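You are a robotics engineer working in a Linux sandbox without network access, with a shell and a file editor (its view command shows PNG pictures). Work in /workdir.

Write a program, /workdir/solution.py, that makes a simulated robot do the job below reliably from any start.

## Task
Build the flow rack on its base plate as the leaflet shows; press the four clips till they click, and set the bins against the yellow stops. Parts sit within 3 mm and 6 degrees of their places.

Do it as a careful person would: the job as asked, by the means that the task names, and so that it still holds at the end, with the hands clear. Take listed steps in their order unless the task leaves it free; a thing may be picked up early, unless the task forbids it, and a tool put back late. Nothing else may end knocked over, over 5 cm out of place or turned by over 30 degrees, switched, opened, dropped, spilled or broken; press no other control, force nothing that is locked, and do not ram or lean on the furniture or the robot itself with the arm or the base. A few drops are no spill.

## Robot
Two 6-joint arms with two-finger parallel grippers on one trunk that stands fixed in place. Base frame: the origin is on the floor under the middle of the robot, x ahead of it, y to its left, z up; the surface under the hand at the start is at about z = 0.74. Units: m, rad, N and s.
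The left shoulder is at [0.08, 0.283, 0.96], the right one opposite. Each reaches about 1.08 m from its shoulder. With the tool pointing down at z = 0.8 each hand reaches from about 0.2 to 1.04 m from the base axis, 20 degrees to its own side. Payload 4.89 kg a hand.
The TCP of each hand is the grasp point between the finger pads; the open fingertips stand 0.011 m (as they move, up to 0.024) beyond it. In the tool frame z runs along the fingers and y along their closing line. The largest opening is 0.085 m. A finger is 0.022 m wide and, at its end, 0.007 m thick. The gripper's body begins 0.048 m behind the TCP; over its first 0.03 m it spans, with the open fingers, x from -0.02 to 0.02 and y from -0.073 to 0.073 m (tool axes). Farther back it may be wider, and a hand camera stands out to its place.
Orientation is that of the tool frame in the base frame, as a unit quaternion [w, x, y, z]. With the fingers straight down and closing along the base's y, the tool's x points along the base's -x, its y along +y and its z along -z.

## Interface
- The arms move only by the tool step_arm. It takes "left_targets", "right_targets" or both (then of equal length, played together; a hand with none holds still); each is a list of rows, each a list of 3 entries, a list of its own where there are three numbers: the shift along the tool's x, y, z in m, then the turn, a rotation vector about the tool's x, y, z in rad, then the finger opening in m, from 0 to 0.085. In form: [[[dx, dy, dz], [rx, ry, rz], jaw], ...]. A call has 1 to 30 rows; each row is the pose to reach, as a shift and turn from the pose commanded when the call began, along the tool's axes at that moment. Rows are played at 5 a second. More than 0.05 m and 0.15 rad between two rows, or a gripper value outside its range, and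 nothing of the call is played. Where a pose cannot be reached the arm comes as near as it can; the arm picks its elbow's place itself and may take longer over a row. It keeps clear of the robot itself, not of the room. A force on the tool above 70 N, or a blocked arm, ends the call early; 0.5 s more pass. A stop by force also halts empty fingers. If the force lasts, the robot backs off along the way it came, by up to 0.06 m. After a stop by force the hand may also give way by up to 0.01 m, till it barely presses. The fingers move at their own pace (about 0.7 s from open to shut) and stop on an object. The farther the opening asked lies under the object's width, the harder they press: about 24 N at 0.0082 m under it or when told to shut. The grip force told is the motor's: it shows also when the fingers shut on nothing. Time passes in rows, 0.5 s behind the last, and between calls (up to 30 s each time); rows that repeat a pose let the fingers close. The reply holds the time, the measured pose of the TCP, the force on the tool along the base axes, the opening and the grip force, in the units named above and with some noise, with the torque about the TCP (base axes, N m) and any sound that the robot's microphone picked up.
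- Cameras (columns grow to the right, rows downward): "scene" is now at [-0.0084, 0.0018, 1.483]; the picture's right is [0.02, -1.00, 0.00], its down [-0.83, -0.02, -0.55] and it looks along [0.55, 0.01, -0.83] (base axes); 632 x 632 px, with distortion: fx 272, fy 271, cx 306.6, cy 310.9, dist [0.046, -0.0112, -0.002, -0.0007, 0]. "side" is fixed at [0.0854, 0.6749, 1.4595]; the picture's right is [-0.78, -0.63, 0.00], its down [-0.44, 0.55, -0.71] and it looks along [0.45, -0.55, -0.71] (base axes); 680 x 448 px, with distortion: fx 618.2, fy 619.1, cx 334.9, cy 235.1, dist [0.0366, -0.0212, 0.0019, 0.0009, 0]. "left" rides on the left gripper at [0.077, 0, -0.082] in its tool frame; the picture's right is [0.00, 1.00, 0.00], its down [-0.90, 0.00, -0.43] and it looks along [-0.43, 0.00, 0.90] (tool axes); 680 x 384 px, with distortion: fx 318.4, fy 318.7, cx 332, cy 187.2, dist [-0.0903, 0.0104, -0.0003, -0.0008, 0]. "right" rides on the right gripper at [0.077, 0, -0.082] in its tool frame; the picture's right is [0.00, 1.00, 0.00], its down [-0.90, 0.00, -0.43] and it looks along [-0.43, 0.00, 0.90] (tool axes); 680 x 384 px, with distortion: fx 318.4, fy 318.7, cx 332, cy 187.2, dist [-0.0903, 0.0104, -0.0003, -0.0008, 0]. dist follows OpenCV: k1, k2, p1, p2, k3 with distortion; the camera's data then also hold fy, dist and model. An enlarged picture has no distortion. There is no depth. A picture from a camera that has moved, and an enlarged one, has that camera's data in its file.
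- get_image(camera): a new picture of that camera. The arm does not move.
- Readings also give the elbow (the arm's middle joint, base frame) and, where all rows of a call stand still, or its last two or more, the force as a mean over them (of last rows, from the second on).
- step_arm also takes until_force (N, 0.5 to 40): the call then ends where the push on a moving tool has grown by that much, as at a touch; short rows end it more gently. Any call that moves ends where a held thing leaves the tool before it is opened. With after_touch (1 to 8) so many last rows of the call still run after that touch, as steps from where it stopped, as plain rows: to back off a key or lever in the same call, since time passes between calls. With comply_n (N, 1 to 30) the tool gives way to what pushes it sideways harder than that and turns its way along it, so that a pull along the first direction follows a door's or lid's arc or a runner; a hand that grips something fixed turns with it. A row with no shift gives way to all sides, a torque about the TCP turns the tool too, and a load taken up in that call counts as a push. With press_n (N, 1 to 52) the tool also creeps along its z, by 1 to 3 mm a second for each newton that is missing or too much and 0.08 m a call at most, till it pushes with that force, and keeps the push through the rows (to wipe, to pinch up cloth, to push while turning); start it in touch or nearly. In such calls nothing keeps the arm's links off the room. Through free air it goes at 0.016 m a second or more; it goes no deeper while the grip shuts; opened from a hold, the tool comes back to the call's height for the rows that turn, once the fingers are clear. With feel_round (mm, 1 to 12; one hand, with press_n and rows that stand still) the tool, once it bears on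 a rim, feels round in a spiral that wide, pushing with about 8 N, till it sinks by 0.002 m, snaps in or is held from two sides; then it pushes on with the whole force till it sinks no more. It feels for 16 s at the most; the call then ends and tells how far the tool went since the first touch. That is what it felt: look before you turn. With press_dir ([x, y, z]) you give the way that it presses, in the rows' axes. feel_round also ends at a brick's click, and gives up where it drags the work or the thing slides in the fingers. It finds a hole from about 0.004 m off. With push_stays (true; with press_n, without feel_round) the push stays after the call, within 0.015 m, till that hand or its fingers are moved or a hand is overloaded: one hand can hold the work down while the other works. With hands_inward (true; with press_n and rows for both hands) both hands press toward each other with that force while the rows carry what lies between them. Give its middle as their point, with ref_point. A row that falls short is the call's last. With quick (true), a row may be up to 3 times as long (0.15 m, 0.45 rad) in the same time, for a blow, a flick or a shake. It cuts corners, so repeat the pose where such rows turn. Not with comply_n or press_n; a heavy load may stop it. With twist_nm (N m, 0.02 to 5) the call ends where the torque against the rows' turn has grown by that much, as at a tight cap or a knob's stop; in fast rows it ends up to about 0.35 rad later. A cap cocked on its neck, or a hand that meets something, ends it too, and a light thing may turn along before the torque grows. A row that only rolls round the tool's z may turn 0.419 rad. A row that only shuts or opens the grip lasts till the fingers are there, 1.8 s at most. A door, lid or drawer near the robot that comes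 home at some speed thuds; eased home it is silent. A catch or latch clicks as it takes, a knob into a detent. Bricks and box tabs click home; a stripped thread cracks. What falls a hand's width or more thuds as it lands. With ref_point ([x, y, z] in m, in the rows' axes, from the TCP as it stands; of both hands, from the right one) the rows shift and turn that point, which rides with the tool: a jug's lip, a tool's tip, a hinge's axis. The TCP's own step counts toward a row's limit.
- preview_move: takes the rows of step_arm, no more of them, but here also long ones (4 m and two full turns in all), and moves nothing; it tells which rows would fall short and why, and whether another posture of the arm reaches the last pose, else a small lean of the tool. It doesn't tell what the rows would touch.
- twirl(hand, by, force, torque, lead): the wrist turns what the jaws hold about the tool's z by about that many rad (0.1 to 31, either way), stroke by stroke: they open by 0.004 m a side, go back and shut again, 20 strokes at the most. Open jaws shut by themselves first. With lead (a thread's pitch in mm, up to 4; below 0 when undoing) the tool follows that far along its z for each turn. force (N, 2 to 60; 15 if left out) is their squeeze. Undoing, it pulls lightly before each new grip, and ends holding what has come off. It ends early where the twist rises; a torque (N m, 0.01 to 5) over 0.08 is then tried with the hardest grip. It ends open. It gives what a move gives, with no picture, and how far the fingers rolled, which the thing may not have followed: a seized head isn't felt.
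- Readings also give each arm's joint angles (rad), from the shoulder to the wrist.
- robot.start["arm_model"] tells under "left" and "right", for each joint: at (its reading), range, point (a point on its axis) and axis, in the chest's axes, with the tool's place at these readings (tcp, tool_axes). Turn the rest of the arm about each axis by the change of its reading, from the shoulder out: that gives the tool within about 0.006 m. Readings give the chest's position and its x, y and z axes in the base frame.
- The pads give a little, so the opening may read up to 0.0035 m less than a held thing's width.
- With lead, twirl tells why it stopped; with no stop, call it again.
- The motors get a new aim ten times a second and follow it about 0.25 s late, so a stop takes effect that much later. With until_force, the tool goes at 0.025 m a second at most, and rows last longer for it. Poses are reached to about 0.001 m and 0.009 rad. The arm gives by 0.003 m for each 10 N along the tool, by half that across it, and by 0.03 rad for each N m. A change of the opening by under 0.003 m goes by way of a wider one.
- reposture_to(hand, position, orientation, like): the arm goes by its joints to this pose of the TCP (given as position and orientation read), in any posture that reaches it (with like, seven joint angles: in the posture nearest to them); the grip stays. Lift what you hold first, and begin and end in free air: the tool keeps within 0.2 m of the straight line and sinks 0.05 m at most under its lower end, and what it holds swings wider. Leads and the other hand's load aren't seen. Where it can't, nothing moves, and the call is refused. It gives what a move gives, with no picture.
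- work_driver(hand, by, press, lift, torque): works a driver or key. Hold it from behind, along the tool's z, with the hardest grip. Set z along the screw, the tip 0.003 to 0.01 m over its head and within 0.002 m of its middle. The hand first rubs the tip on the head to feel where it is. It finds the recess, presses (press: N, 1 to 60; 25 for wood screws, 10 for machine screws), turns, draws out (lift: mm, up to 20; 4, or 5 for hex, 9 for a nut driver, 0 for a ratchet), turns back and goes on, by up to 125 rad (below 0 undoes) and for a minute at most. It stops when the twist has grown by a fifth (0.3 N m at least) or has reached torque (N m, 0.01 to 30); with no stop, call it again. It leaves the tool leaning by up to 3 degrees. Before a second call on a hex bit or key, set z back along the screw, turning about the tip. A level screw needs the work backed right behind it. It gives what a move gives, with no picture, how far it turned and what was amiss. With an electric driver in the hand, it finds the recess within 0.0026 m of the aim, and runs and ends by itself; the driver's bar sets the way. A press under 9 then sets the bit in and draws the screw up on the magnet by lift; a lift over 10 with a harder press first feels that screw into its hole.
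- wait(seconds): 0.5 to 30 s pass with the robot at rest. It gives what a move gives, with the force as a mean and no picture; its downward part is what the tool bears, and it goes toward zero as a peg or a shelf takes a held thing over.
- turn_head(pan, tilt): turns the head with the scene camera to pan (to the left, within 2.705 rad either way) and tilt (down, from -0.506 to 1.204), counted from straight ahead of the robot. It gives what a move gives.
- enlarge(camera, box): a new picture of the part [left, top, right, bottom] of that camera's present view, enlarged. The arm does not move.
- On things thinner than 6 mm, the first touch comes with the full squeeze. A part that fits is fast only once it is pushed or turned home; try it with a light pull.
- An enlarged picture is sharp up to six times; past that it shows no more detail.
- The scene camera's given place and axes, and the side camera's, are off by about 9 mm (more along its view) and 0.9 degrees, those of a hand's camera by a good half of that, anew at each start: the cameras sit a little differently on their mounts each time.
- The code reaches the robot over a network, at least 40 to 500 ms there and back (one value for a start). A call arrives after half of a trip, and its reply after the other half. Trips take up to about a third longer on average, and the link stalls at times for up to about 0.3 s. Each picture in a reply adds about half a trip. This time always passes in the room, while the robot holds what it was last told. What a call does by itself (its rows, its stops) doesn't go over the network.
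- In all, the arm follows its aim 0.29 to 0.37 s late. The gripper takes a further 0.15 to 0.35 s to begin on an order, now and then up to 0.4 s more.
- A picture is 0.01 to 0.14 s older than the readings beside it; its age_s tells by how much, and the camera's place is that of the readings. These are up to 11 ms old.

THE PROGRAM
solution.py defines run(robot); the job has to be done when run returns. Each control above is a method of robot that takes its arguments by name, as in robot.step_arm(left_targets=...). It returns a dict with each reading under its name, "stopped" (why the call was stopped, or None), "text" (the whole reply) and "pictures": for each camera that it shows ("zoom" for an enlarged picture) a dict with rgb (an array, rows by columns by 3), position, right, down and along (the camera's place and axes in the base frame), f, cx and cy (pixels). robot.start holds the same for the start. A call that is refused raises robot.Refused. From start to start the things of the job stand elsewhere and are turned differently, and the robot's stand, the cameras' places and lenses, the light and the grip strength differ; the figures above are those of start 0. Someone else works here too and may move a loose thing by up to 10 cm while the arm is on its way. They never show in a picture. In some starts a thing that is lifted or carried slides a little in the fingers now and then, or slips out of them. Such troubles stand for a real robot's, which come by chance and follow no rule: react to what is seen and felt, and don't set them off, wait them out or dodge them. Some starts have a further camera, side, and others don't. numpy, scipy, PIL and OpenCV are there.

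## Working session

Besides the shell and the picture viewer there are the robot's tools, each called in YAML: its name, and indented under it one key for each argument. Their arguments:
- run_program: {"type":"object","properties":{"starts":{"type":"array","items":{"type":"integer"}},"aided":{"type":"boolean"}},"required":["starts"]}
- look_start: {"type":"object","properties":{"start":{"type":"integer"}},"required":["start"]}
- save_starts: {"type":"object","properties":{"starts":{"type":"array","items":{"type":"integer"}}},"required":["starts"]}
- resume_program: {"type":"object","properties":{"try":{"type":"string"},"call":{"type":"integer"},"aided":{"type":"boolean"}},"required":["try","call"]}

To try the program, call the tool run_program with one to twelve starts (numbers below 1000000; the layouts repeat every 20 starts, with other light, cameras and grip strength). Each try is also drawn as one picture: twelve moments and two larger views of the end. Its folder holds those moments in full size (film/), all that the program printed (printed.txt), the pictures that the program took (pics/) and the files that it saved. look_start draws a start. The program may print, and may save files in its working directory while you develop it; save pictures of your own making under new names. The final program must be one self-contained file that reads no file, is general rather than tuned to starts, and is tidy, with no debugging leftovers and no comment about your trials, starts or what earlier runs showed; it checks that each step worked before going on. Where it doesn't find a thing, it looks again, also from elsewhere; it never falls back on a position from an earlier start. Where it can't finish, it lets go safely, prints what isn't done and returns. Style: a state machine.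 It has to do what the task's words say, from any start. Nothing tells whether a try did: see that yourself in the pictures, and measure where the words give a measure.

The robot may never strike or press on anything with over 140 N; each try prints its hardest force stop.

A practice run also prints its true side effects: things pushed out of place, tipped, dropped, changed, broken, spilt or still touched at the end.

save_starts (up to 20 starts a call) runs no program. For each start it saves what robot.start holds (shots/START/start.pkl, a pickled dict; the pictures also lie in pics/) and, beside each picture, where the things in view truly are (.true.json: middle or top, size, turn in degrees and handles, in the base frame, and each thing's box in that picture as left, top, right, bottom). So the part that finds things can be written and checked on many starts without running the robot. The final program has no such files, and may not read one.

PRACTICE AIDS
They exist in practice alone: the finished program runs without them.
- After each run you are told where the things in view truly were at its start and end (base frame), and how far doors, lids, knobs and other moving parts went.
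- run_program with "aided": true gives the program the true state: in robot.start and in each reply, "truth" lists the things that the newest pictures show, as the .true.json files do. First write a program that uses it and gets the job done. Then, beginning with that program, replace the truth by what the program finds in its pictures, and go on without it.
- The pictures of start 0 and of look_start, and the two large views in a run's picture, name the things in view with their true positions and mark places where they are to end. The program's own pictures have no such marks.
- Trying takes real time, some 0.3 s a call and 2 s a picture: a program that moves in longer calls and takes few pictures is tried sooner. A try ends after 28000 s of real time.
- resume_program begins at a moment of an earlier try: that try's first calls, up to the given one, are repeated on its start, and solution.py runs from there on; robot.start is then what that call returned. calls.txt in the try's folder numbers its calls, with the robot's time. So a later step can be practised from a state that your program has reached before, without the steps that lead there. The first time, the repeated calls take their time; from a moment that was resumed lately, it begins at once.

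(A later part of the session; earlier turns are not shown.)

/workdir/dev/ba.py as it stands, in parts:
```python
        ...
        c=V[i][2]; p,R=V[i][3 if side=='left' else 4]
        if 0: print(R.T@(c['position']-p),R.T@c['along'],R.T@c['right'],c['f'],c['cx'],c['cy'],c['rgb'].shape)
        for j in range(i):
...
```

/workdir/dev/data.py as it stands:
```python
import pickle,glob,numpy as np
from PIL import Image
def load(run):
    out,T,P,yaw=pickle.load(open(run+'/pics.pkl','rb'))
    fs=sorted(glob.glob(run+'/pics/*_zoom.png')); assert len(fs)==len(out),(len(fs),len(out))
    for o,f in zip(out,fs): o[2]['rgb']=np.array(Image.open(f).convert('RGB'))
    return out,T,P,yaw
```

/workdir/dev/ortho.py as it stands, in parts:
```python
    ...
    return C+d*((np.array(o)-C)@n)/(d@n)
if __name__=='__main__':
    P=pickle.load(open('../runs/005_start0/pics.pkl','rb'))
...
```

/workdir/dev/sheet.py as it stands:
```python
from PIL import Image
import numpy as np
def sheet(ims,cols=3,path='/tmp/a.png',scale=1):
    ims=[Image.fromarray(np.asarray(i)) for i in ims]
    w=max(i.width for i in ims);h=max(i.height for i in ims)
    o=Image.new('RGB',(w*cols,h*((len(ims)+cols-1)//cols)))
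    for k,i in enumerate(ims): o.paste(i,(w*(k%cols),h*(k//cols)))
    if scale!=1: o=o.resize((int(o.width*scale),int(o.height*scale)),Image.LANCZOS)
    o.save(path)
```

View /tmp/a.png

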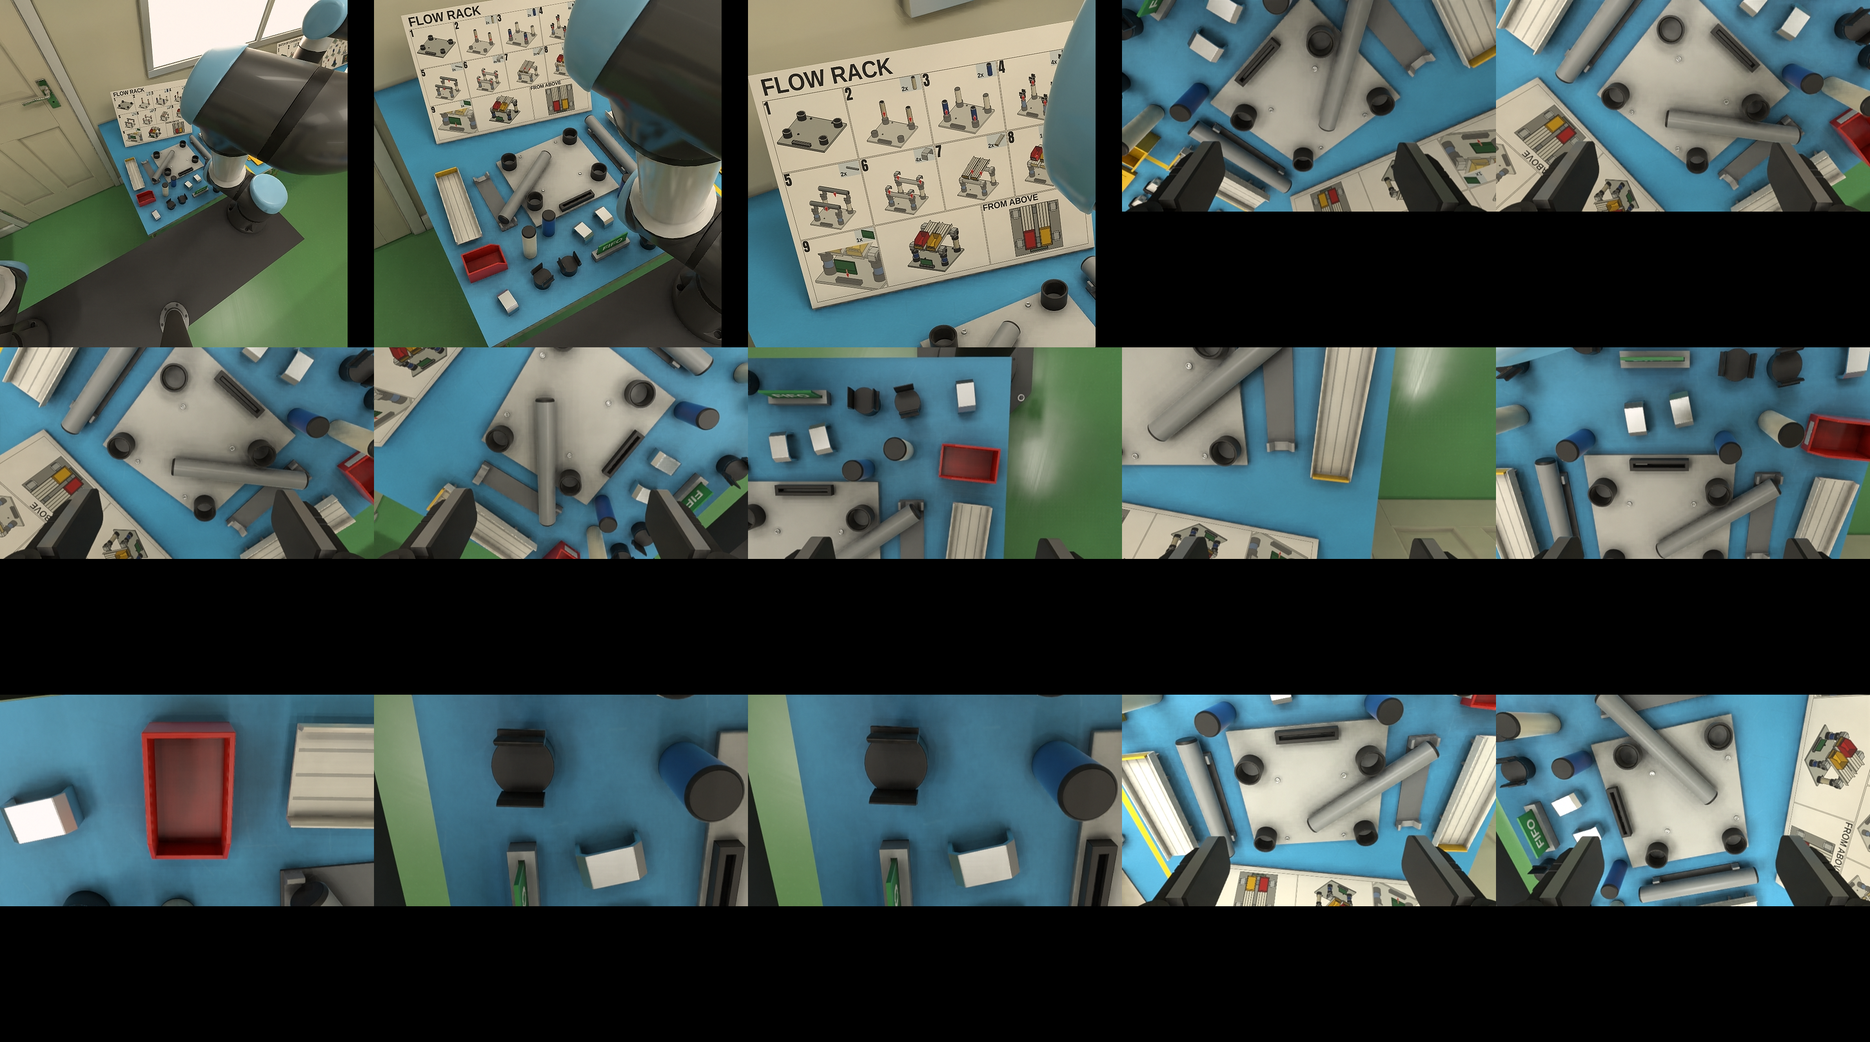

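```bash
mkdir -p /workdir/src; cd /workdir/src; cat > a_geometry.py <<'EOF'
"""Builds the flow rack on its base plate, in the leaflet's order.

Every part has a small solid model. The models are fitted to the edges in the cameras' pictures to
find the parts, to see how they sit in the fingers and to check them once they are placed. The same
models keep the hands clear of everything else. A state machine (class Job) runs the work.

Lengths are in metres unless multiplied by MM. A pose is a 4 x 4 matrix. The rack's frame has its
origin on the table between the four sockets, x toward the tall posts and z up.
"""
import itertools
from dataclasses import dataclass, field
from functools import cached_property, lru_cache

import cv2
import numpy as np
from scipy.optimize import least_squares
from scipy.spatial import ConvexHull
from scipy.spatial.transform import Rotation

MM = 0.001
DEG = np.pi / 180
X, Y, Z = np.eye(3)


# ---------------------------------------------------------------------------------------- geometry

def pose(position=(0, 0, 0), rotvec=(0, 0, 0)):
    matrix = np.eye(4)
    matrix[:3, :3] = cv2.Rodrigues(np.array(rotvec, float))[0]
    matrix[:3, 3] = position
    return matrix


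def turn(axis, angle):
    return pose(rotvec=axis * angle)


def inverse(matrix):
    return np.linalg.inv(matrix)


def moved(matrix, points):
    return points @ matrix[:3, :3].T + matrix[:3, 3]


def turned(matrix, vectors):
    return vectors @ matrix[:3, :3].T


def rotvec_of(matrix):
    return Rotation.from_matrix(matrix[:3, :3]).as_rotvec()


def length(vectors):
    return np.linalg.norm(vectors, axis=-1)


def unit(vectors):
    return vectors / np.maximum(length(vectors), 1e-12)[..., None]


def nudged(matrix, change, axes=np.eye(4)):
    """The pose shifted by change[:3] and turned about its own origin by change[3:], in given axes."""
    result = pose(rotvec=turned(axes, change[3:])) @ matrix
    result[:3, 3] = matrix[:3, 3] + turned(axes, change[:3])
    return result


def thinned(indices, count):
    """At most count of the indices, evenly spread."""
    if len(indices) <= count:
        return indices
    return indices[np.linspace(0, len(indices) - 1, count).astype(int)]


def box(x, y, z):
    """Corners of a box, from its spans in mm."""
    return np.array(list(itertools.product(x, y, z))) * MM


def prism(outline, half_width):
    """Corners of an outline in x and z (mm), drawn out along y."""
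    return np.array([(x, y, z) for x, z in outline for y in (-half_width, half_width)]) * MM


def lathed(outline, sides=24):
    """Corners of a round body about z, from pairs of radius and z in mm."""
    angles = np.arange(sides) * 2 * np.pi / sides
    return np.array([(r * np.cos(a), r * np.sin(a), z) for r, z in outline for a in angles]) * MM


class Shape:
    """A rigid body made of convex solids, each given as its colour and its corners."""

    def __init__(self, solids, spacing=2 * MM):
        self.solids = solids
        self.spacing = spacing
        self.hulls = [ConvexHull(corners) for _, corners in solids]
        planes = [np.unique(hull.equations.round(6), axis=0) for hull in self.hulls]
        self.planes = np.concatenate(planes)
        self.first_planes = np.cumsum([0] + [len(p) for p in planes[:-1]])
        self.corners = np.concatenate([corners for _, corners in solids])
        self.low, self.high = self.corners.min(0), self.corners.max(0)
        self.radius = length(self.corners).max()

    def distance(self, points):
        """How far each point lies outside the body, at least; below zero inside it."""
        heights = points @ self.planes[:, :3].T + self.planes[:, 3]
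        return np.maximum.reduceat(heights, self.first_planes, axis=1).min(1)

    def hides(self, points, eye, swell):
        """Whether the body, grown by swell, lies between each point and the eye."""
        heights = points @ self.planes[:, :3].T + self.planes[:, 3] - swell
        rates = (eye - points) @ self.planes[:, :3].T + 1e-12
        crossing = -heights / rates
        enters = np.maximum.reduceat(np.where(rates < 0, crossing, 0), self.first_planes, axis=1)
        leaves = np.minimum.reduceat(np.where(rates > 0, crossing, 1), self.first_planes, axis=1)
        return (enters < leaves).any(1)

    @cached_property
    def edges(self):
        """Points along the outer edges: places, directions and the normals of the two faces."""
        samples = []
        for hull in self.hulls:
            for face, neighbours in enumerate(hull.neighbors):
                for corner, other in enumerate(neighbours):
                    first, second = hull.equations[[face, other], :3]
                    if other < face or first @ second > 0.9999:
                        continue
                    a, b = hull.points[np.delete(hull.simplices[face], corner)]
                    count = int(round(length(b - a) / self.spacing))
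                    samples += [(a + (b - a) * (k + 0.5) / count, unit(b - a), first, second)
                                for k in range(count)]
        points, directions, first, second = map(np.array, zip(*samples))
        bare = np.ones(len(points), bool)
        for normal, other in ((first, second), (second, first)):
            onward = unit(other - normal * np.sum(normal * other, 1, keepdims=True))
            bare &= self.distance(points + 0.5 * MM * onward) > 0.02 * MM
        return points[bare], directions[bare], first[bare], second[bare]

    @cached_property
    def skin(self):
        """Points spread over the outer faces: places, normals and colours."""
        points, normals, colours = [], [], []
        for (colour, _), hull in zip(self.solids, self.hulls):
            a, b, c = hull.points[hull.simplices].transpose(1, 0, 2)
            areas = np.cumsum(length(np.cross(b - a, c - a)) / 2)
            count = int(areas[-1] / (1.5 * self.spacing) ** 2) + 1
            faces = np.searchsorted(areas, (np.arange(count) + 0.5) * areas[-1] / count)
            shares = np.outer(np.arange(1, count + 1), (0.7548777, 0.5698403)) % 1
            shares = np.where(shares.sum(1, keepdims=True) > 1, 1 - shares, shares)
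            points.append(a[faces] + shares[:, :1] * (b - a)[faces] + shares[:, 1:] * (c - a)[faces])
            normals.append(hull.equations[faces, :3])
            colours += [colour] * count
        points, normals = np.concatenate(points), np.concatenate(normals)
        bare = self.distance(points + 0.2 * MM * normals) > 0
        return points[bare], normals[bare], np.array(colours)[bare]

    @cached_property
    def probes(self):
        """The points that stand for the body when its room is checked."""
        return np.concatenate([self.skin[0], self.edges[0][::2], self.corners])


@dataclass(eq=False)
class Thing:
    """A shape at a pose. Parts of the rack also have a kind."""
    shape: Shape
    pose: np.ndarray
    kind: "Kind" = None
    score: float = 0.0

    @property
    def position(self):
        return self.pose[:3, 3]

    @property
    def bottom(self):
        return moved(self.pose, self.shape.corners)[:, 2].min()

    @property
    def top(self):
        return moved(self.pose, self.shape.corners)[:, 2].max()

    def at(self, new_pose):
        return Thing(self.shape, new_pose, self.kind)

    def hides(self, points, eye, swell):
        to_local = inverse(self.pose)
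        return self.shape.hides(moved(to_local, points), moved(to_local, eye), swell)

    def clearance(self, others, enough):
        """The least gap to the other things, counted up to enough."""
        gap = enough
        for other in others:
            if length(other.position - self.position) > self.shape.radius + other.shape.radius + gap:
                continue
            points = moved(inverse(other.pose) @ self.pose, self.shape.probes)
            reach = max(gap, 0)
            near = ((points > other.shape.low - reach) & (points < other.shape.high + reach)).all(1)
            if near.any():
                gap = min(gap, other.shape.distance(points[near]).min())
        return gap
EOF
cat > b_models.py <<'EOF'


# ------------------------------------------------------------------------------------------ models

def mirrored(solids, axis):
    """The solids together with their mirror images along the axis."""
    return solids + [(colour, corners * (1 - 2 * axis)) for colour, corners in solids]


def centred(solids, spacing=2 * MM):
    """A part's shape, with its origin in the middle of its bounds."""
    corners = np.concatenate([corners for _, corners in solids])
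    middle = (corners.min(0) + corners.max(0)) / 2
    return Shape([(colour, corners - middle) for colour, corners in solids], spacing)


def pipe_shape(colour, size, attitude=np.eye(4)):
    end = size / 2
    cap = [("black", lathed([(14, end - 2), (13, end)]))]
    solids = [(colour, lathed([(14, 2 - end), (14, end - 2)]))] + mirrored(cap, Z)
    return centred([(paint, turned(attitude, corners)) for paint, corners in solids])


def saddle_shape():
    wall = prism([(14.3, 21), (17.8, 21), (17.8, 42.8), (16.9, 44), (14.3, 38.6)], 13)
    shoulder = prism([(17, 20.7), (21.3, 26), (21.3, 30), (17, 30)], 13)
    cup = lathed([(18, 0), (18, 24)])
    return centred([("black", cup)] + mirrored([("black", wall), ("black", shoulder)], X))


def clip_shape():
    leg = prism([(21.3, 0), (21.3, 19), (19.1, 18), (19.1, 3), (20.6, 0)], 12)
    slant = prism([(21.3, 19), (14.8, 25), (14, 22.8), (19.1, 18)], 12)
    bridge = prism([(14.8, 25), (14, 22.8), (-14, 22.8), (-14.8, 25)], 12)
    return centred([("grey", bridge)] + mirrored([("mirror", leg), ("mirror", slant)], X))


def track_shape():
    fins = [("mirror", box((x, x + 4), (-20, 20), (0, 19))) for x in (-85.8, -50.6, 47.9, 80.5)]
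    floor = ("grey", box((-95, 95), (-28, 28), (19, 22)))
    wall = np.concatenate([box((-95, 95), (25, 28), (22, 31)), box((-95, 95), (27, 28), (34,))])
    stop = ("yellow", box((-95, -91), (-25, 25), (22, 38)))
    return centred([floor, stop] + fins + mirrored([("grey", wall)], Y), 3 * MM)


def bin_shape(colour):
    side = prism([(-40, 0), (40, 0), (40, 42), (-22, 42), (-40, 24)], 1.25) + 22.75 * MM * Y
    floor = box((-40, 40), (-24, 24), (0, 3))
    front = box((-40, -37.5), (-24, 24), (0, 24))
    back = box((37.5, 40), (-24, 24), (0, 42))
    return centred([(colour, c) for c in (floor, front, back)] + mirrored([(colour, side)], Y))


def plate_shape():
    sockets = [("black", lathed([(19.5, 8), (19.5, 33)]) + np.array([x, y, 0]) * MM)
               for x in (-65, 65) for y in (-85, 85)]
    slot = ("black", box((-114.5, -99.5), (-42, 42), (8, 20)))
    return Shape([("grey", box((-118, 90), (-110, 110), (0, 8))), slot] + sockets, 4 * MM)


def fingertip(jaw):
    """How far the fingertips stand beyond the TCP at this opening."""
    return np.sqrt(0.0575 ** 2 - (jaw / 2 - 0.0057) ** 2) - 0.033


@lru_cache(maxsize=None)
def gripper_shape(jaw_mm):
    """The gripper with its camera and wrist, in the tool's frame."""
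    pad, tip = jaw_mm / 2, fingertip(jaw_mm * MM) / MM
    swing = np.arctan2(tip + 33, pad - 5.7) - np.arctan2(44, 37) - 0.13
    elbow_y, elbow_z = 30.6 + 31.8 * np.cos(swing), -83.5 + 31.8 * np.sin(swing)
    knuckle_y, knuckle_z = 25 + 1.02 * pad, tip - 47 - 0.1 * pad
    root = box((-14, 14), (pad + 1, pad + 14), (tip - 38, tip - 50))
    knuckle = box((-10, 10), (knuckle_y - 6, knuckle_y + 6), (knuckle_z - 5, knuckle_z + 5))
    elbow = box((-10, 10), (elbow_y - 6, elbow_y + 7), (elbow_z - 10, elbow_z + 5))
    finger = [box((-11, 11), (pad, pad + 7), (tip, tip - 38)),
              np.concatenate([box((-7.5, 7.5), (pad + 7, pad + 11), (tip - 6,)),
                              box((-7.5, 7.5), (pad + 7, pad + 13.3), (tip - 11, tip - 38))]),
              np.concatenate([root, knuckle]),
              np.concatenate([knuckle, elbow]),
              np.concatenate([root, box((-20, 20), (7, 20), (-84, -70)),
                              box((-20, 20), (0.7 * pad + 3, 0.7 * pad + 16), (tip - 60,))])]
    body = [np.concatenate([box((-15, 15), (-20, 20), (-48,)), box((-15, 15), (-42, 42), (-75, -97))]),
            lathed([(38, -96), (40, -200)], 12),
            box((-55, -30), (-16, 16), (-80, -120))]
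    camera = [prism([(61, -92), (85, -80), (97, -104), (74, -115)], 16),
              prism([(35, -112), (65, -99), (70, -109), (35, -123)], 8)]
    hand = mirrored([("black", c) for c in finger], Y) + [("black", c) for c in body]
    return Shape(hand, 3 * MM), Shape(hand + [("black", c) for c in camera], 3 * MM)


def gripper(tool_pose, jaw, with_camera=True):
    return Thing(gripper_shape(int(round(jaw / MM)))[with_camera], tool_pose)
EOF
cat > d_vision.py <<'EOF'


# ------------------------------------------------------------------------------------------ vision

def ramp(values, low, high):
    return np.clip((values - low) / (high - low), 0, 1)


def sampled(image, pixels):
    """The image's values at pixels, an array of rows by columns by 2."""
    return cv2.remap(image, pixels.astype(np.float32), None, cv2.INTER_LINEAR)


class View:
    """A picture without distortion, with its camera's pose and the fingers that stand in it."""

    def __init__(self, picture, camera_pose, fingers=()):
        self.rgb = cv2.GaussianBlur(picture["rgb"].astype(np.float32), (0, 0), 0.8)
        self.focal = picture["f"]
        self.centre = np.array([picture["cx"], picture["cy"]])
        self.size = np.array(self.rgb.shape[1::-1])
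        self.pose = camera_pose
        self.fingers = list(fingers)
        self.slopes = [cv2.Scharr(self.rgb, -1, *order, scale=1 / 32) for order in ((1, 0), (0, 1))]

    @property
    def eye(self):
        return self.pose[:3, 3]

    def project(self, points):
        local = (points - self.eye) @ self.pose[:3, :3]
        return self.centre + self.focal * local[..., :2] / np.maximum(local[..., 2:], MM)

    def point_at(self, pixel, height):
        """The point at this height that the pixel shows."""
        ray = turned(self.pose, np.append((pixel - self.centre) / self.focal, 1))
        return self.eye + ray * (height - self.eye[2]) / ray[2]

    def scale(self, point):
        """Pixels per metre at the point."""
        return self.focal / max((point - self.eye) @ self.pose[:3, 2], 0.03)

    def shows(self, points, blockers=()):
        """Whether each point is in the picture and not behind the fingers or a blocker."""
        pixels = self.project(points)
        seen = ((pixels > 3) & (pixels < self.size - 4)).all(1)
        rays = unit(points - self.eye)
        for blocker in [*self.fingers, *blockers]:
            near = seen & (length(np.cross(rays, blocker.position - self.eye)) < blocker.shape.radius)
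            if near.any():
                seen[near] = ~blocker.hides(points[near] - 4 * MM * rays[near], self.eye, 0.7 * MM)
        return seen

    def edge_matches(self, thing, chosen, reach):
        """For chosen edge points of the thing: the nearby edge pixel, its normal and its strength."""
        points, directions = (values[chosen] for values in thing.shape.edges[:2])
        pixels = self.project(moved(thing.pose, points))
        along = unit(self.project(moved(thing.pose, points + MM * directions)) - pixels)
        normals = along[:, ::-1] * (1, -1)
        steps = np.arange(-np.ceil(reach) - 1, np.ceil(reach) + 2)
        lines = pixels[:, None] + steps[:, None] * normals[:, None]
        slopes = np.stack([sampled(slope, lines) for slope in self.slopes], -1)
        across = length(np.einsum("nscd,nd->nsc", slopes, normals))
        askew = length(np.einsum("nscd,nd->nsc", slopes, along))
        clean = np.maximum(across - 1.5 * askew - 0.5, 0)[:, 1:-1]
        before, here, after = across[:, :-2], across[:, 1:-1], across[:, 2:]
        strength = clean / (clean + 4) * ((here >= before) & (here > after))
        best = np.argmax(strength * np.exp(-0.5 * (steps[1:-1] / reach) ** 2), 1)
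        index = np.arange(len(best)), best
        fraction = 0.5 * (after - before)[index] / np.maximum((2 * here - before - after)[index], 1e-3)
        offsets = steps[1:-1][best] + np.clip(fraction, -0.5, 0.5)
        return pixels + offsets[:, None] * normals, normals, strength[index]


@lru_cache(maxsize=20000)
def facing(shape, eye):
    """Indices of the shape's edge points, of its outline and of its skin points seen from the eye."""
    eye = np.array(eye)
    points, _, first, second = shape.edges
    fronts = [np.sum((eye - points) * normals, 1) > 0 for normals in (first, second)]
    on_outline = fronts[0] != fronts[1]
    creased = fronts[0] & fronts[1] & (np.sum(first * second, 1) < 0.8)
    edges = thinned(np.flatnonzero(on_outline | creased), 500)
    edges = edges[~shape.hides(points[edges], eye, -0.05 * MM)]
    points, normals, colours = shape.skin
    squareness = np.sum(unit(eye - points) * normals, 1)
    lots = np.arange(len(points)) * 0.618034 % 1
    skin = thinned(np.flatnonzero((squareness > lots) & (colours != "mirror")), 120)
    skin = skin[~shape.hides(points[skin], eye, -0.05 * MM)]
    return edges, edges[on_outline[edges]], skin


def seen_edges(view, thing, blockers):
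    edges = facing(thing.shape, tuple(moved(inverse(thing.pose), view.eye).round(3)))[0]
    return edges[view.shows(moved(thing.pose, thing.shape.edges[0][edges]), blockers)]


def edge_misfit(view, thing_pose, points, targets, normals):
    """How far, in pixels, the model's edge points lie off the picture's edges."""
    return np.sum((view.project(moved(thing_pose, points)) - targets) * normals, 1)


def fit(thing, views, freedom, blockers=(), reaches=(4, 2.5, 1.5, 1), axes=np.eye(4)):
    """The thing moved so that its edges meet those in the views.

    Freedom tells how far it may be off in each of the three shifts and three turns about the axes.
    Edges are sought within each of the reaches (mm) in turn.
    """
    free = np.flatnonzero(freedom)
    basis = np.diag(np.array(freedom, float))[free]
    change = np.zeros(len(free))
    for reach in reaches:
        now = thing.at(nudged(thing.pose, change @ basis, axes))
        matches = []
        for view in views:
            chosen = seen_edges(view, now, blockers)
            if len(chosen) > 10:
                pixels = max(reach * MM * view.scale(now.position), 1.5)
                matches.append((view, pixels, thing.shape.edges[0][chosen],
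                                *view.edge_matches(now, chosen, pixels)))
        for _ in range(3):
            poses = [nudged(thing.pose, (change + step) @ basis, axes)
                     for step in [0, *1e-3 * np.eye(len(free))]]
            normal_matrix, pull = 4 * np.eye(len(free)), -4 * change
            for view, pixels, points, targets, normals, strength in matches:
                misfit, *others = [edge_misfit(view, p, points, targets, normals) for p in poses]
                slopes = (np.array(others) - misfit) / 1e-3
                weights = strength ** 2 / (1 + (misfit / (0.4 * pixels)) ** 2)
                normal_matrix += (slopes * weights) @ slopes.T
                pull -= (slopes * weights) @ misfit
            change = change + np.linalg.solve(normal_matrix, pull)
    return thing.at(nudged(thing.pose, change @ basis, axes))
EOF
cd ../dev; cat > lib.py <<'EOF'
import glob,pickle,time
for _f in sorted(glob.glob('/workdir/src/[a-y]_*.py')): exec(compile(open(_f).read(),_f,'exec'))
from sheet import sheet
np.set_printoptions(precision=4,suppress=True,linewidth=200)
def T_(tp):
    T=np.eye(4); T[:3,3]=tp[0]; T[:3,:3]=tp[1]; return T
def given(c):
    T=np.eye(4); T[:3,:3]=Rotation.from_matrix(np.array([c[k] for k in ('right','down','along')]).T).as_matrix(); T[:3,3]=c['position']; return T
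def draw(view,things,k=1,blockers=(),label=True):
    im=cv2.resize(np.clip(view.rgb,0,255).astype(np.uint8),None,fx=k,fy=k,interpolation=cv2.INTER_CUBIC)
    for t in things:
        e=seen_edges(view,t,[b for b in blockers if b is not t])
        for u in (view.project(moved(t.pose,t.shape.edges[0][e]))+0.5)*k-0.5: cv2.circle(im,(int(round(u[0])),int(round(u[1]))),0 if k<2 else 1,(255,0,255),-1)
        if t.kind is not None and label and len(e):
            u=view.project(t.position)*k; cv2.putText(im,f'{t.kind.name} {t.score:.2f}',(int(u[0])-20,int(u[1])),0,0.4,(255,255,0),1)
    return im
EOF
cat > t1.py <<'EOF'
from lib import *
P=pickle.load(open('../runs/005_start0/pics.pkl','rb')); M=pickle.load(open('mount0.pkl','rb'))
def V(v,jaw=0.085):
    tp=T_(v[3 if v[1]=='left' else 4]); g=given(v[2]); g[:3,3]=moved(tp,np.array([.077,0,-.082])); x=M[v[1],'tool']
    return View(v[2],g@pose(x[:3],x[3:]),[gripper(tp,jaw,False)])
pl=Thing(plate_shape(),pose([0.546,0.06,0.74]))
vs=[V(P[i]) for i in (0,2,4,6,8)]
t=time.time(); pl=fit(pl,vs,[.01]*3+[.02]*3); print(pl.position,rotvec_of(pl.pose),time.time()-t)
ims=[draw(V(P[i]),[pl]) for i in (2,10,11,14)]
v=V(P[33]); ims.append(draw(v,[gripper(T_(P[33][3]),0)])); ims.append(draw(V(P[31]),[gripper(T_(P[31][3]),0.085)]));ims.append(draw(V(P[34]),[gripper(T_(P[34][3]),0.0)]))
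p=P[44][2]['rgb']; ims.append(cv2.resize(np.vstack([p[10:55,255:415],p[300:345,255:415]]),None,fx=4,fy=4,interpolation=cv2.INTER_CUBIC))
ims.append(draw(V(P[13]),[pl]))
sheet(ims,3)
EOF
python3 t1.py
```

```text
[0.5465 0.0601 0.7387] [-0.0024  0.0015 -0.0007] 0.08346271514892578
```

View /tmp/a.png

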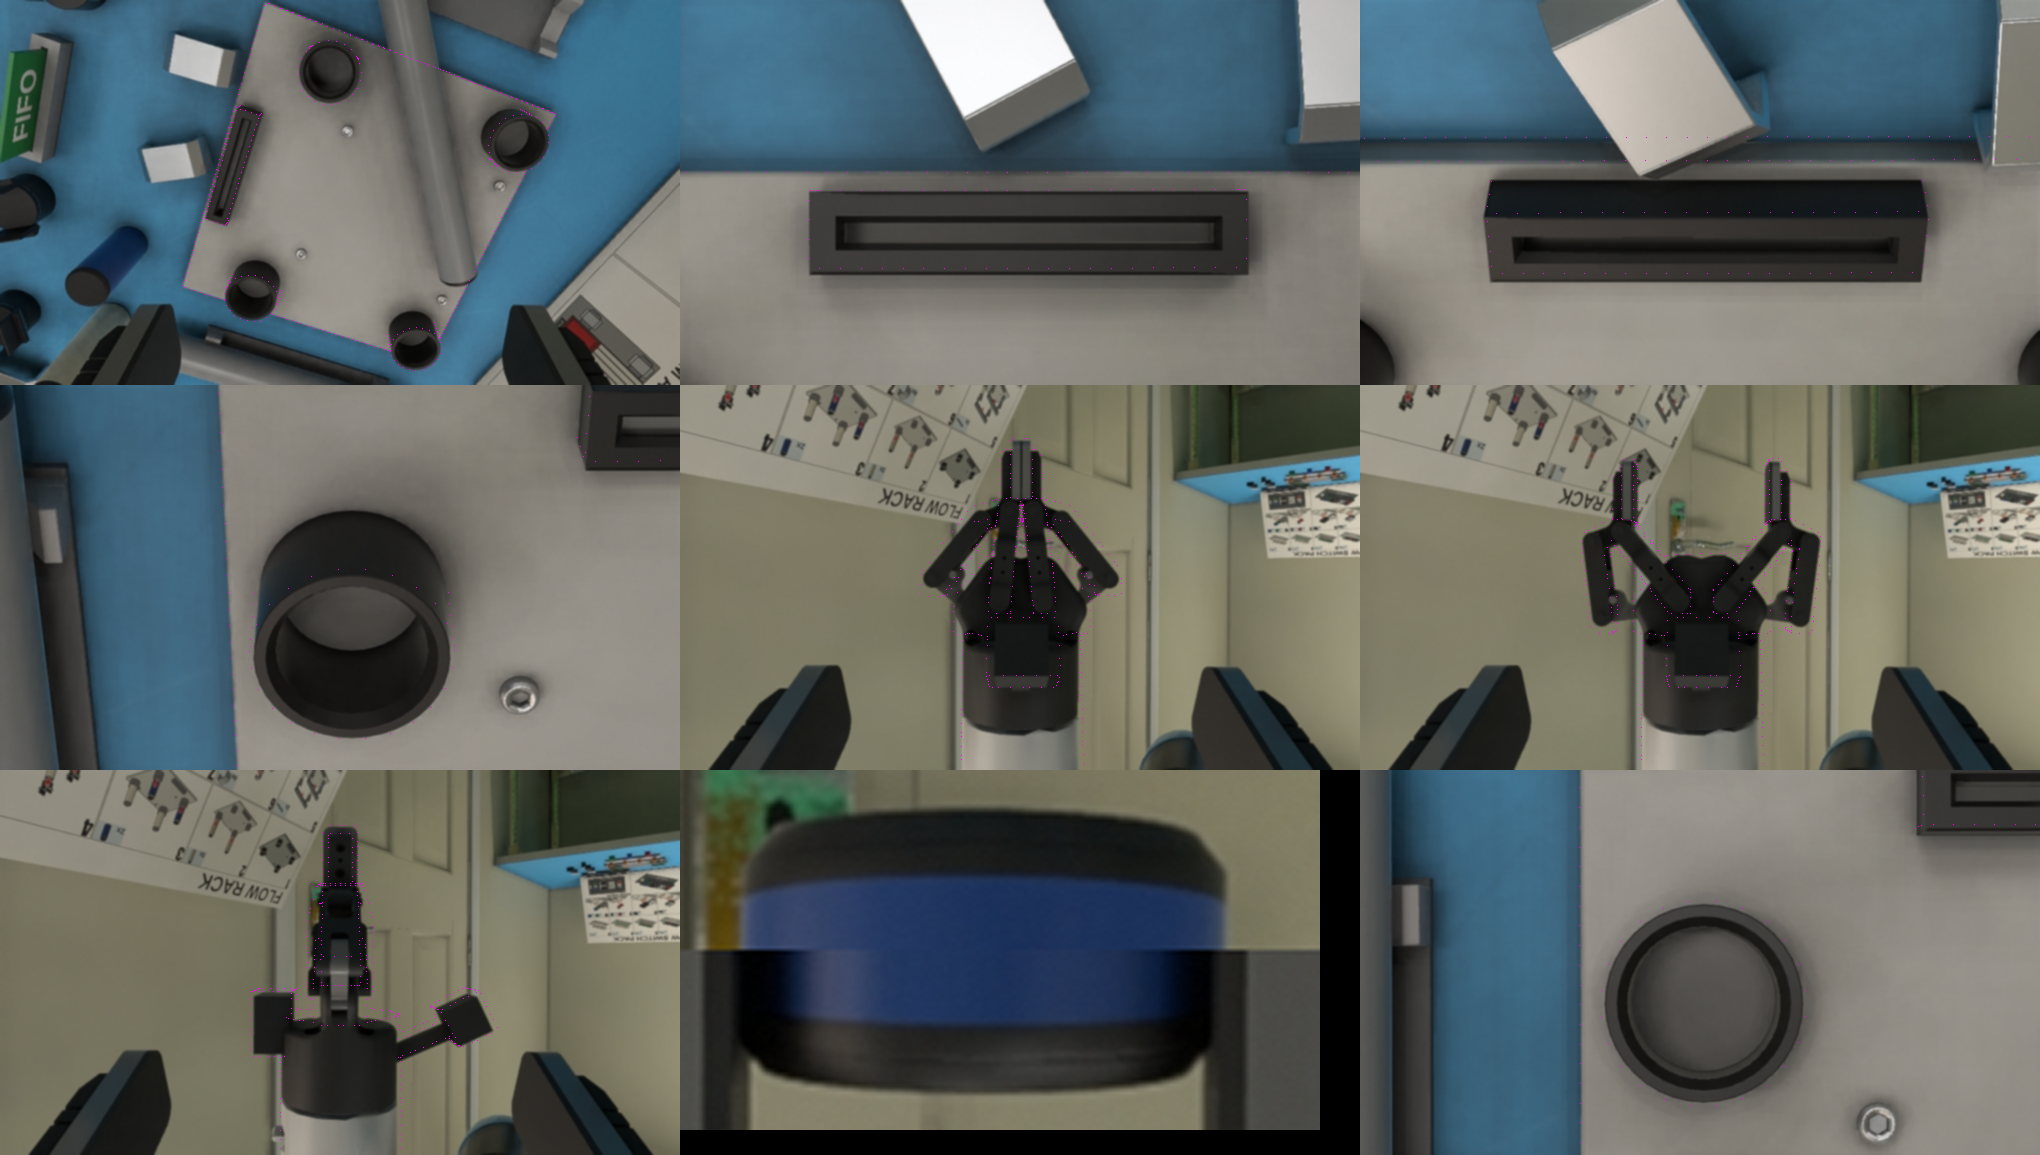

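```bash
cd /workdir/dev; cat > pba.py <<'EOF'
from lib import *
from data import load
def ba(make,g0,obs,x0,posef,prior,its=(3,2,1,0.6,0.5),gfree=None):
    """obs: list of (picture, campose fn(x), fingers); posef(x,i)"""
    g=np.array(g0,float); x=np.array(x0,float); views=[View(o[0],o[1](x),o[2]) for o in obs]
    gfree=range(len(g)) if gfree is None else gfree
    for reach in its:
        sh=make(*g); D=[]
        for k in gfree:
            for e in (0.01,-0.01):
                h=g.copy(); h[k]+=e; q=make(*h).edges[0]
                from scipy.spatial import cKDTree
                d,i=cKDTree(q).query(sh.edges[0])
                if (d<0.1e-3).mean()>0.98: break
            D.append(np.where(d[:,None]<0.1e-3,(q[i]-sh.edges[0])/e,0))
        D=np.array(D).reshape(len(D),len(sh.edges[0]),3); Ms=[]
        for i,(v,o) in enumerate(zip(views,obs)):
            v.pose=o[1](x); t=Thing(sh,posef(x,i)); c=seen_edges(v,t,()); s=v.scale(t.position)*MM
            Ms.append((c,*v.edge_matches(t,c,max(1.5,reach*s)),s))
        def res(z,raw=False):
            pts=sh.edges[0]+np.tensordot(z[len(x):],D,1); r=[]
            for i,(v,o,(c,tg,n,w,s)) in enumerate(zip(views,obs,Ms)):
                v.pose=o[1](z); m=edge_misfit(v,posef(z,i),pts[c],tg,n)/s; r.append(m[w>.5] if raw else m*w)
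            return r if raw else np.concatenate(r+[(z[:len(x)]-x0)/prior*0.1,z[len(x):]*0.1])
        z=least_squares(res,np.r_[x,np.zeros(len(D))],loss='soft_l1',f_scale=0.1,x_scale=np.r_[np.ones(len(x))*1e-3,np.ones(len(D))]).x
        x=z[:len(x)]; g[list(gfree)]+=z[len(x):]
    return g,x,[round(float(np.median(abs(r))),2) for r in res(z,True)],views
def plate(x0,x1,w,t,sx,sy,r,h,a,b,sw,shh):
    sockets = [("black", lathed([(r, t), (r, h)]) + np.array([x, y, 0]) * MM) for x in (-sx, sx) for y in (-sy, sy)]
    return Shape([("grey", box((x0, x1), (-w, w), (0, t))), ("black", box((a, b), (-sw, sw), (t, shh)))] + sockets, 4 * MM)
def camf(c,tp,mode,k):
    g=given(c)
    if mode=='tool': g[:3,3]=moved(T_(tp),np.array([.077,0,-.082]))
    return lambda x:g@pose(x[k:k+3],x[k+3:k+6])
if __name__=='__main__':
    P=pickle.load(open('../runs/005_start0/pics.pkl','rb'))
    sets=[('0L',[(P[i][2],P[i][3]) for i in (0,2,4,6,8,10,11,12,13,14)],[0.546,0.06,0.74]),('0R',[(P[i][2],P[i][4]) for i in (21,23,25,27,29)],[0.546,0.06,0.74])]
    for r in (100,105,118):
        out,T,Pp,yaw=load(f'../runs/006_start{r}')
        for s in ('left','right'): sets.append((f'{r}{s[0]}',[(o[2],o[3]) for o in out if o[1]==s and o[0]=='plate'],Pp))
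    g0=[-118,90,110,8,65,85,19.6,32,-115,-99,41.7,22]; M={}
    for name,S,p in sets:
      for mode in ('given','tool'):
        obs=[(c,camf(c,tp,mode,4),[gripper(T_(tp),0.085,False)]) for c,tp in S]
        g,x,r,_=ba(plate,g0,obs,np.r_[p,0,np.zeros(6)],lambda x,i:pose(x[:3],[0,0,x[3]]),0.02,its=(14,10,6,3,2,1,0.6),gfree=[])
        if name[0]=='0':
            g,x,r,_=ba(plate,g0,obs,x,lambda x,i:pose(x[:3],[0,0,x[3]]),0.02,its=(2,1,0.6),gfree=[0,1,2,4,5,6,7,8,9,10,11]); print(g.round(2))
        print(name,mode,((x-np.r_[p,np.zeros(7)])*1000).round(1),r); M[name,mode]=x[4:]
    pickle.dump(M,open('mounts.pkl','wb'))
EOF
python3 pba.py
```

```text
[-117.69   89.61  109.57    8.     64.9    84.9    18.42   33.04 -113.78  -98.06   41.85   20.95]
0L given [ 1.   1.2 -0.7  0.2  0.5 -5.9 -7.8  1.7 -5.4 -1.6] [0.13, 0.1, 0.11, 0.11, 0.09, 0.15, 0.08, 0.11, 0.08, 0.1]
[-117.37   89.4   109.36    8.     64.71   84.68   18.39   33.14 -113.42  -97.8    41.77   21.03]
0L tool [ 0.2  0.2 -0.9  3.   0.3 -4.7 -6.3  4.7 -4.8 -4.3] [0.17, 0.13, 0.12, 0.16, 0.09, 0.19, 0.12, 0.03, 0.13, 0.15]
[-116.99   89.24  109.06    8.     64.59   84.44   18.26   32.96 -112.98  -97.62   41.56   21.08]
0R given [ 0.1  0.8 -1.9  0.5 -0.3  0.3 10.8 -6.5  0.7 -5. ] [0.1, 0.09, 0.11, 0.12, 0.07]
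[-117.32   89.46  109.4     8.     64.76   84.67   18.31   33.09 -113.23  -98.01   41.7    21.23]
0R tool [ 0.2  0.4 -0.7  0.3 -0.8  0.8  9.9 -5.   1.6 -4.6] [0.16, 0.1, 0.12, 0.12, 0.08]
100l given [ 1.3  0.6  0.3 -1.2 -1.2 -1.5 -4.6 -1.  -1.6  4.4] [0.68, 0.34, 0.39, 0.26]
100l tool [ 0.1  0.1  0.6  3.1 -2.2 -1.  -4.5  0.7  0.8  0.7] [0.73, 0.31, 0.43, 0.27]
100r given [ 0.1  0.4 -1.8 -2.2  2.2  2.1 -4.8  5.3 -2.5 -3.8] [0.55, 0.25, 0.24, 0.27]
100r tool [  0.1   0.2  -0.3   6.1   0.7   2.1  -4.6   5.1   1.4 -11.4] [0.6, 0.31, 0.28, 0.43]
105l given [  0.5  -1.7 -23.1 -62.4  10.3  -1.5  22.1   7.3 -40.   50.6] [0.38, 0.39, 0.44, 0.32]
105l tool [  1.1  -1.9 -16.4 -46.9   8.3   0.8  16.5   6.  -33.2  36.7] [0.37, 0.59, 0.39, 0.25]
105r given [ 0.8  0.3 -0.8 11.6 -4.7  5.9  3.4 -5.2  3.9 -5.2] [0.69, 0.34, 0.41, 0.28]
105r tool [ 1.3  0.1  0.3  6.8 -4.3  6.5  3.6 -3.7  2.5 -0.7] [0.73, 0.34, 0.44, 0.26]
118l given [ 1.3 -0.1  0.4 -6.   1.3  9.7 -3.7  9.3 -6.1  5. ] [0.42, 0.34, 0.66, 0.59]
118l tool [-0.   0.4 -1.5  3.6 -0.3  5.8 -1.2  7.6 -2.4 -4. ] [0.44, 0.55, 0.61, 0.57]
118r given [ 0.2  0.3 -1.5  0.   0.3  5.   3.8  4.3  2.8  3.3] [0.47, 0.3, 0.35, 0.29]
118r tool [-0.2  0.2 -1.   7.2 -0.8  5.1  4.7  4.9  5.3 -3.6] [0.44, 0.31, 0.34, 0.31]
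```

```bash
cd /workdir/dev; sed -i 's/g0=\[-118,90,110,8,65,85,19.6,32,-115,-99,41.7,22\]/g0=[-117.85,89.8,109.8,8,65,85,18.45,33.05,-113.9,-98.2,41.9,21]/; s/if name\[0\]==.0.:/if 0:/' pba.py; python3 pba.py
```

```text
0L given [ 1.   1.2 -0.8 -0.   0.3 -6.2 -8.3  1.1 -5.  -1.3] [0.14, 0.1, 0.12, 0.11, 0.09, 0.13, 0.11, 0.03, 0.15, 0.13]
0L tool [ 0.3  0.2 -0.9  2.1 -0.  -5.6 -7.6  2.6 -4.  -3.2] [0.22, 0.12, 0.14, 0.19, 0.08, 0.08, 0.12, 0.29, 0.23, 0.13]
0R given [ 0.3  0.8 -1.9  0.2 -0.4  0.4  8.3 -6.3  1.  -4.7] [0.12, 0.11, 0.12, 0.16, 0.07]
0R tool [ 0.3  0.4 -0.6 -0.3 -0.7  0.9  8.4 -4.9  1.4 -4.1] [0.21, 0.13, 0.11, 0.15, 0.1]
100l given [ 1.2  0.6  0.3 -0.4 -0.9 -1.5 -3.8 -1.2 -2.   3.2] [0.18, 0.19, 0.14, 0.11]
100l tool [ 0.   0.2  0.7  3.3 -1.5 -1.3 -3.6 -0.3 -0.7 -0.4] [0.28, 0.23, 0.14, 0.13]
100r given [ 0.1  0.5 -1.5  0.7  1.3  1.5 -3.9  3.6 -0.5 -6.7] [0.17, 0.14, 0.14, 0.1]
100r tool [-0.   0.1 -0.   4.   1.1  1.6 -3.7  3.7  0.2 -9.8] [0.23, 0.18, 0.13, 0.14]
105l given [  0.4   1.5   2.3  16.6  -1.1   7.    0.3   0.9  -2.8 -19.9] [0.21, 0.11, 0.12, 0.11]
105l tool [  1.    0.6   3.5  14.   -0.8   7.3  -0.3   0.6  -3.6 -17.5] [0.2, 0.1, 0.15, 0.08]
105r given [ 0.5  0.3 -0.9  5.6 -3.7  5.2  4.8 -6.7  1.3  0.2] [0.19, 0.12, 0.16, 0.13]
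105r tool [ 1.   0.1  0.   4.6 -3.8  5.4  5.2 -6.1  1.2  1.1] [0.22, 0.1, 0.12, 0.12]
118l given [ 0.9 -0.5 -0.4  0.5 -2.7  9.5 -1.7 10.4  3.   1.1] [0.28, 0.16, 0.17, 0.17]
118l tool [-0.3  0.3 -1.1  9.2 -3.5  6.7 -0.3 10.   5.5 -7.3] [0.29, 0.15, 0.16, 0.2]
118r given [ 0.   0.3 -1.5  0.7 -0.2  4.5  5.   3.3  4.   2.2] [0.13, 0.14, 0.09, 0.12]
118r tool [-0.4  0.2 -0.8  3.9 -0.9  4.2  5.9  2.7  5.7 -0.7] [0.16, 0.15, 0.1, 0.12]
```

```bash
cd /workdir/dev; python3 - <<'EOF'
s=open('pba.py').read()
s=s.replace("    return lambda x:g@","    if mode=='toolR':\n        N=np.eye(4); N[:3,:3]=np.array([[0,1,0],[-.9024,0,-.431],[-.431,0,.9024]]).T; N[:3,3]=[.077,0,-.082]; g=T_(tp)@N\n    return lambda x:g@")
s=s.replace("('given','tool'):","('given','tool','toolR'):").replace("o[0]=='plate'","o[0] in ('plate','tile')").replace("its=(14,10,6,3,2,1,0.6)","its=(14,10,6,4,3,2,1,0.6)")
open('pba.py','w').write(s)
EOF
python3 pba.py 2>&1 | grep -v Warn
```

```text
0L given [ 1.   1.2 -0.8 -0.   0.3 -6.2 -8.3  1.1 -5.  -1.3] [0.14, 0.1, 0.12, 0.11, 0.09, 0.13, 0.12, 0.03, 0.15, 0.13]
0L tool [ 0.3  0.2 -0.9  2.1 -0.1 -5.6 -7.6  2.6 -4.  -3.3] [0.22, 0.12, 0.14, 0.19, 0.09, 0.08, 0.12, 0.28, 0.23, 0.13]
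0L toolR [-0.  -0.  -0.9  3.2 -1.1 -6.  -7.7  2.8 -1.3 -4.3] [0.16, 0.42, 0.14, 0.12, 0.2, 0.09, 0.14, 0.03, 0.25, 0.11]
0R given [ 0.3  0.8 -1.9  0.2 -0.4  0.4  8.3 -6.3  1.  -4.7] [0.12, 0.11, 0.12, 0.16, 0.07]
0R tool [ 0.3  0.4 -0.6 -0.3 -0.7  0.9  8.4 -4.9  1.4 -4.1] [0.21, 0.13, 0.11, 0.15, 0.1]
0R toolR [ -0.1  -0.3  -0.4 -12.6   0.9   1.    8.1  -3.6  -2.7   8.4] [0.16, 0.11, 0.16, 0.18, 0.12]
100l given [ 1.2  0.6  0.3  0.3 -1.1 -1.3 -3.8 -0.6 -1.7  2.6] [0.18, 0.2, 0.14, 0.11, 0.34, 0.16, 0.25]
100l tool [ 0.1  0.1  0.7 -0.8 -1.4 -1.3 -3.6 -0.2 -0.9  3.7] [0.27, 0.24, 0.15, 0.14, 0.38, 0.19, 0.26]
100l toolR [ 0.1  0.   0.7 -1.8  0.1 -1.7 -3.6 -1.1 -4.4  3.7] [0.25, 0.23, 0.49, 0.18, 0.39, 0.21, 0.33]
100r given [ 0.1  0.5 -1.4  0.2  1.5  1.6 -4.   3.9 -0.9 -6.1] [0.18, 0.13, 0.15, 0.11, 0.41, 0.16, 0.13]
100r tool [-0.   0.1 -0.1  0.4  1.3  2.3 -3.8  5.5 -0.3 -6.1] [0.21, 0.18, 0.12, 0.16, 0.28, 0.15, 0.1]
100r toolR [-0.   0.2 -0.4 -1.2  1.   1.4 -3.5  3.9  0.8 -4.4] [0.2, 0.17, 0.2, 0.15, 0.26, 0.19, 0.22]
105l given [  0.3   1.   -1.2   0.6   1.2   5.6   3.4   1.6 -10.   -5.4] [0.19, 0.1, 0.13, 0.12, 0.34, 0.07, 0.16]
105l tool [ 0.9 -0.  -1.4 -0.4  0.2  5.4  4.   1.5 -7.7 -3.9] [0.22, 0.11, 0.16, 0.07, 0.35, 0.18, 0.17]
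105l toolR [  0.1   0.6  -0.4  -0.5   1.7   5.    3.   -0.2 -10.8  -5. ] [0.19, 0.11, 0.22, 0.07, 0.31, 0.11, 0.19]
105r given [ 0.6  0.3 -1.   0.8 -3.3  5.7  4.9 -5.4 -0.1  4.7] [0.17, 0.13, 0.18, 0.14, 0.33, 0.15, 0.17]
105r tool [ 1.   0.1  0.1  0.7 -2.9  5.3  5.2 -6.4 -1.3  4.5] [0.2, 0.1, 0.13, 0.13, 0.34, 0.12, 0.1]
105r toolR [ 0.3  0.1 -0.7  1.8 -4.1  4.4  6.1 -7.2  1.9  3.7] [0.25, 0.27, 0.16, 0.21, 0.36, 0.23, 0.18]
118l given [ 0.9 -0.6 -0.5  0.8 -3.5  9.1 -1.4  9.7  5.3  1.5] [0.27, 0.16, 0.16, 0.21, 0.29, 0.17, 0.18]
118l tool [-0.4  0.3 -0.8  0.1 -3.5  6.3 -0.6  9.   5.4  2.2] [0.28, 0.18, 0.16, 0.25, 0.36, 0.27, 0.29]
118l toolR [ 0.2  0.4 -1.6  2.  -3.   6.9  0.4 12.3  4.8 -0.6] [0.27, 0.15, 0.23, 0.26, 0.29, 0.32, 0.38]
118r given [ 0.   0.3 -1.6  0.7  0.1  4.5  5.1  3.5  3.1  2.1] [0.14, 0.14, 0.1, 0.12, 0.27, 0.12, 0.14]
118r tool [-0.3  0.2 -0.8  1.2 -0.3  4.5  5.9  3.5  3.9  1.7] [0.18, 0.16, 0.1, 0.12, 0.32, 0.14, 0.1]
118r toolR [-0.1  0.2 -0.7  1.3  1.1  3.8  5.9  3.1  0.9  0.4] [0.18, 0.29, 0.15, 0.24, 0.45, 0.14, 0.12]
```

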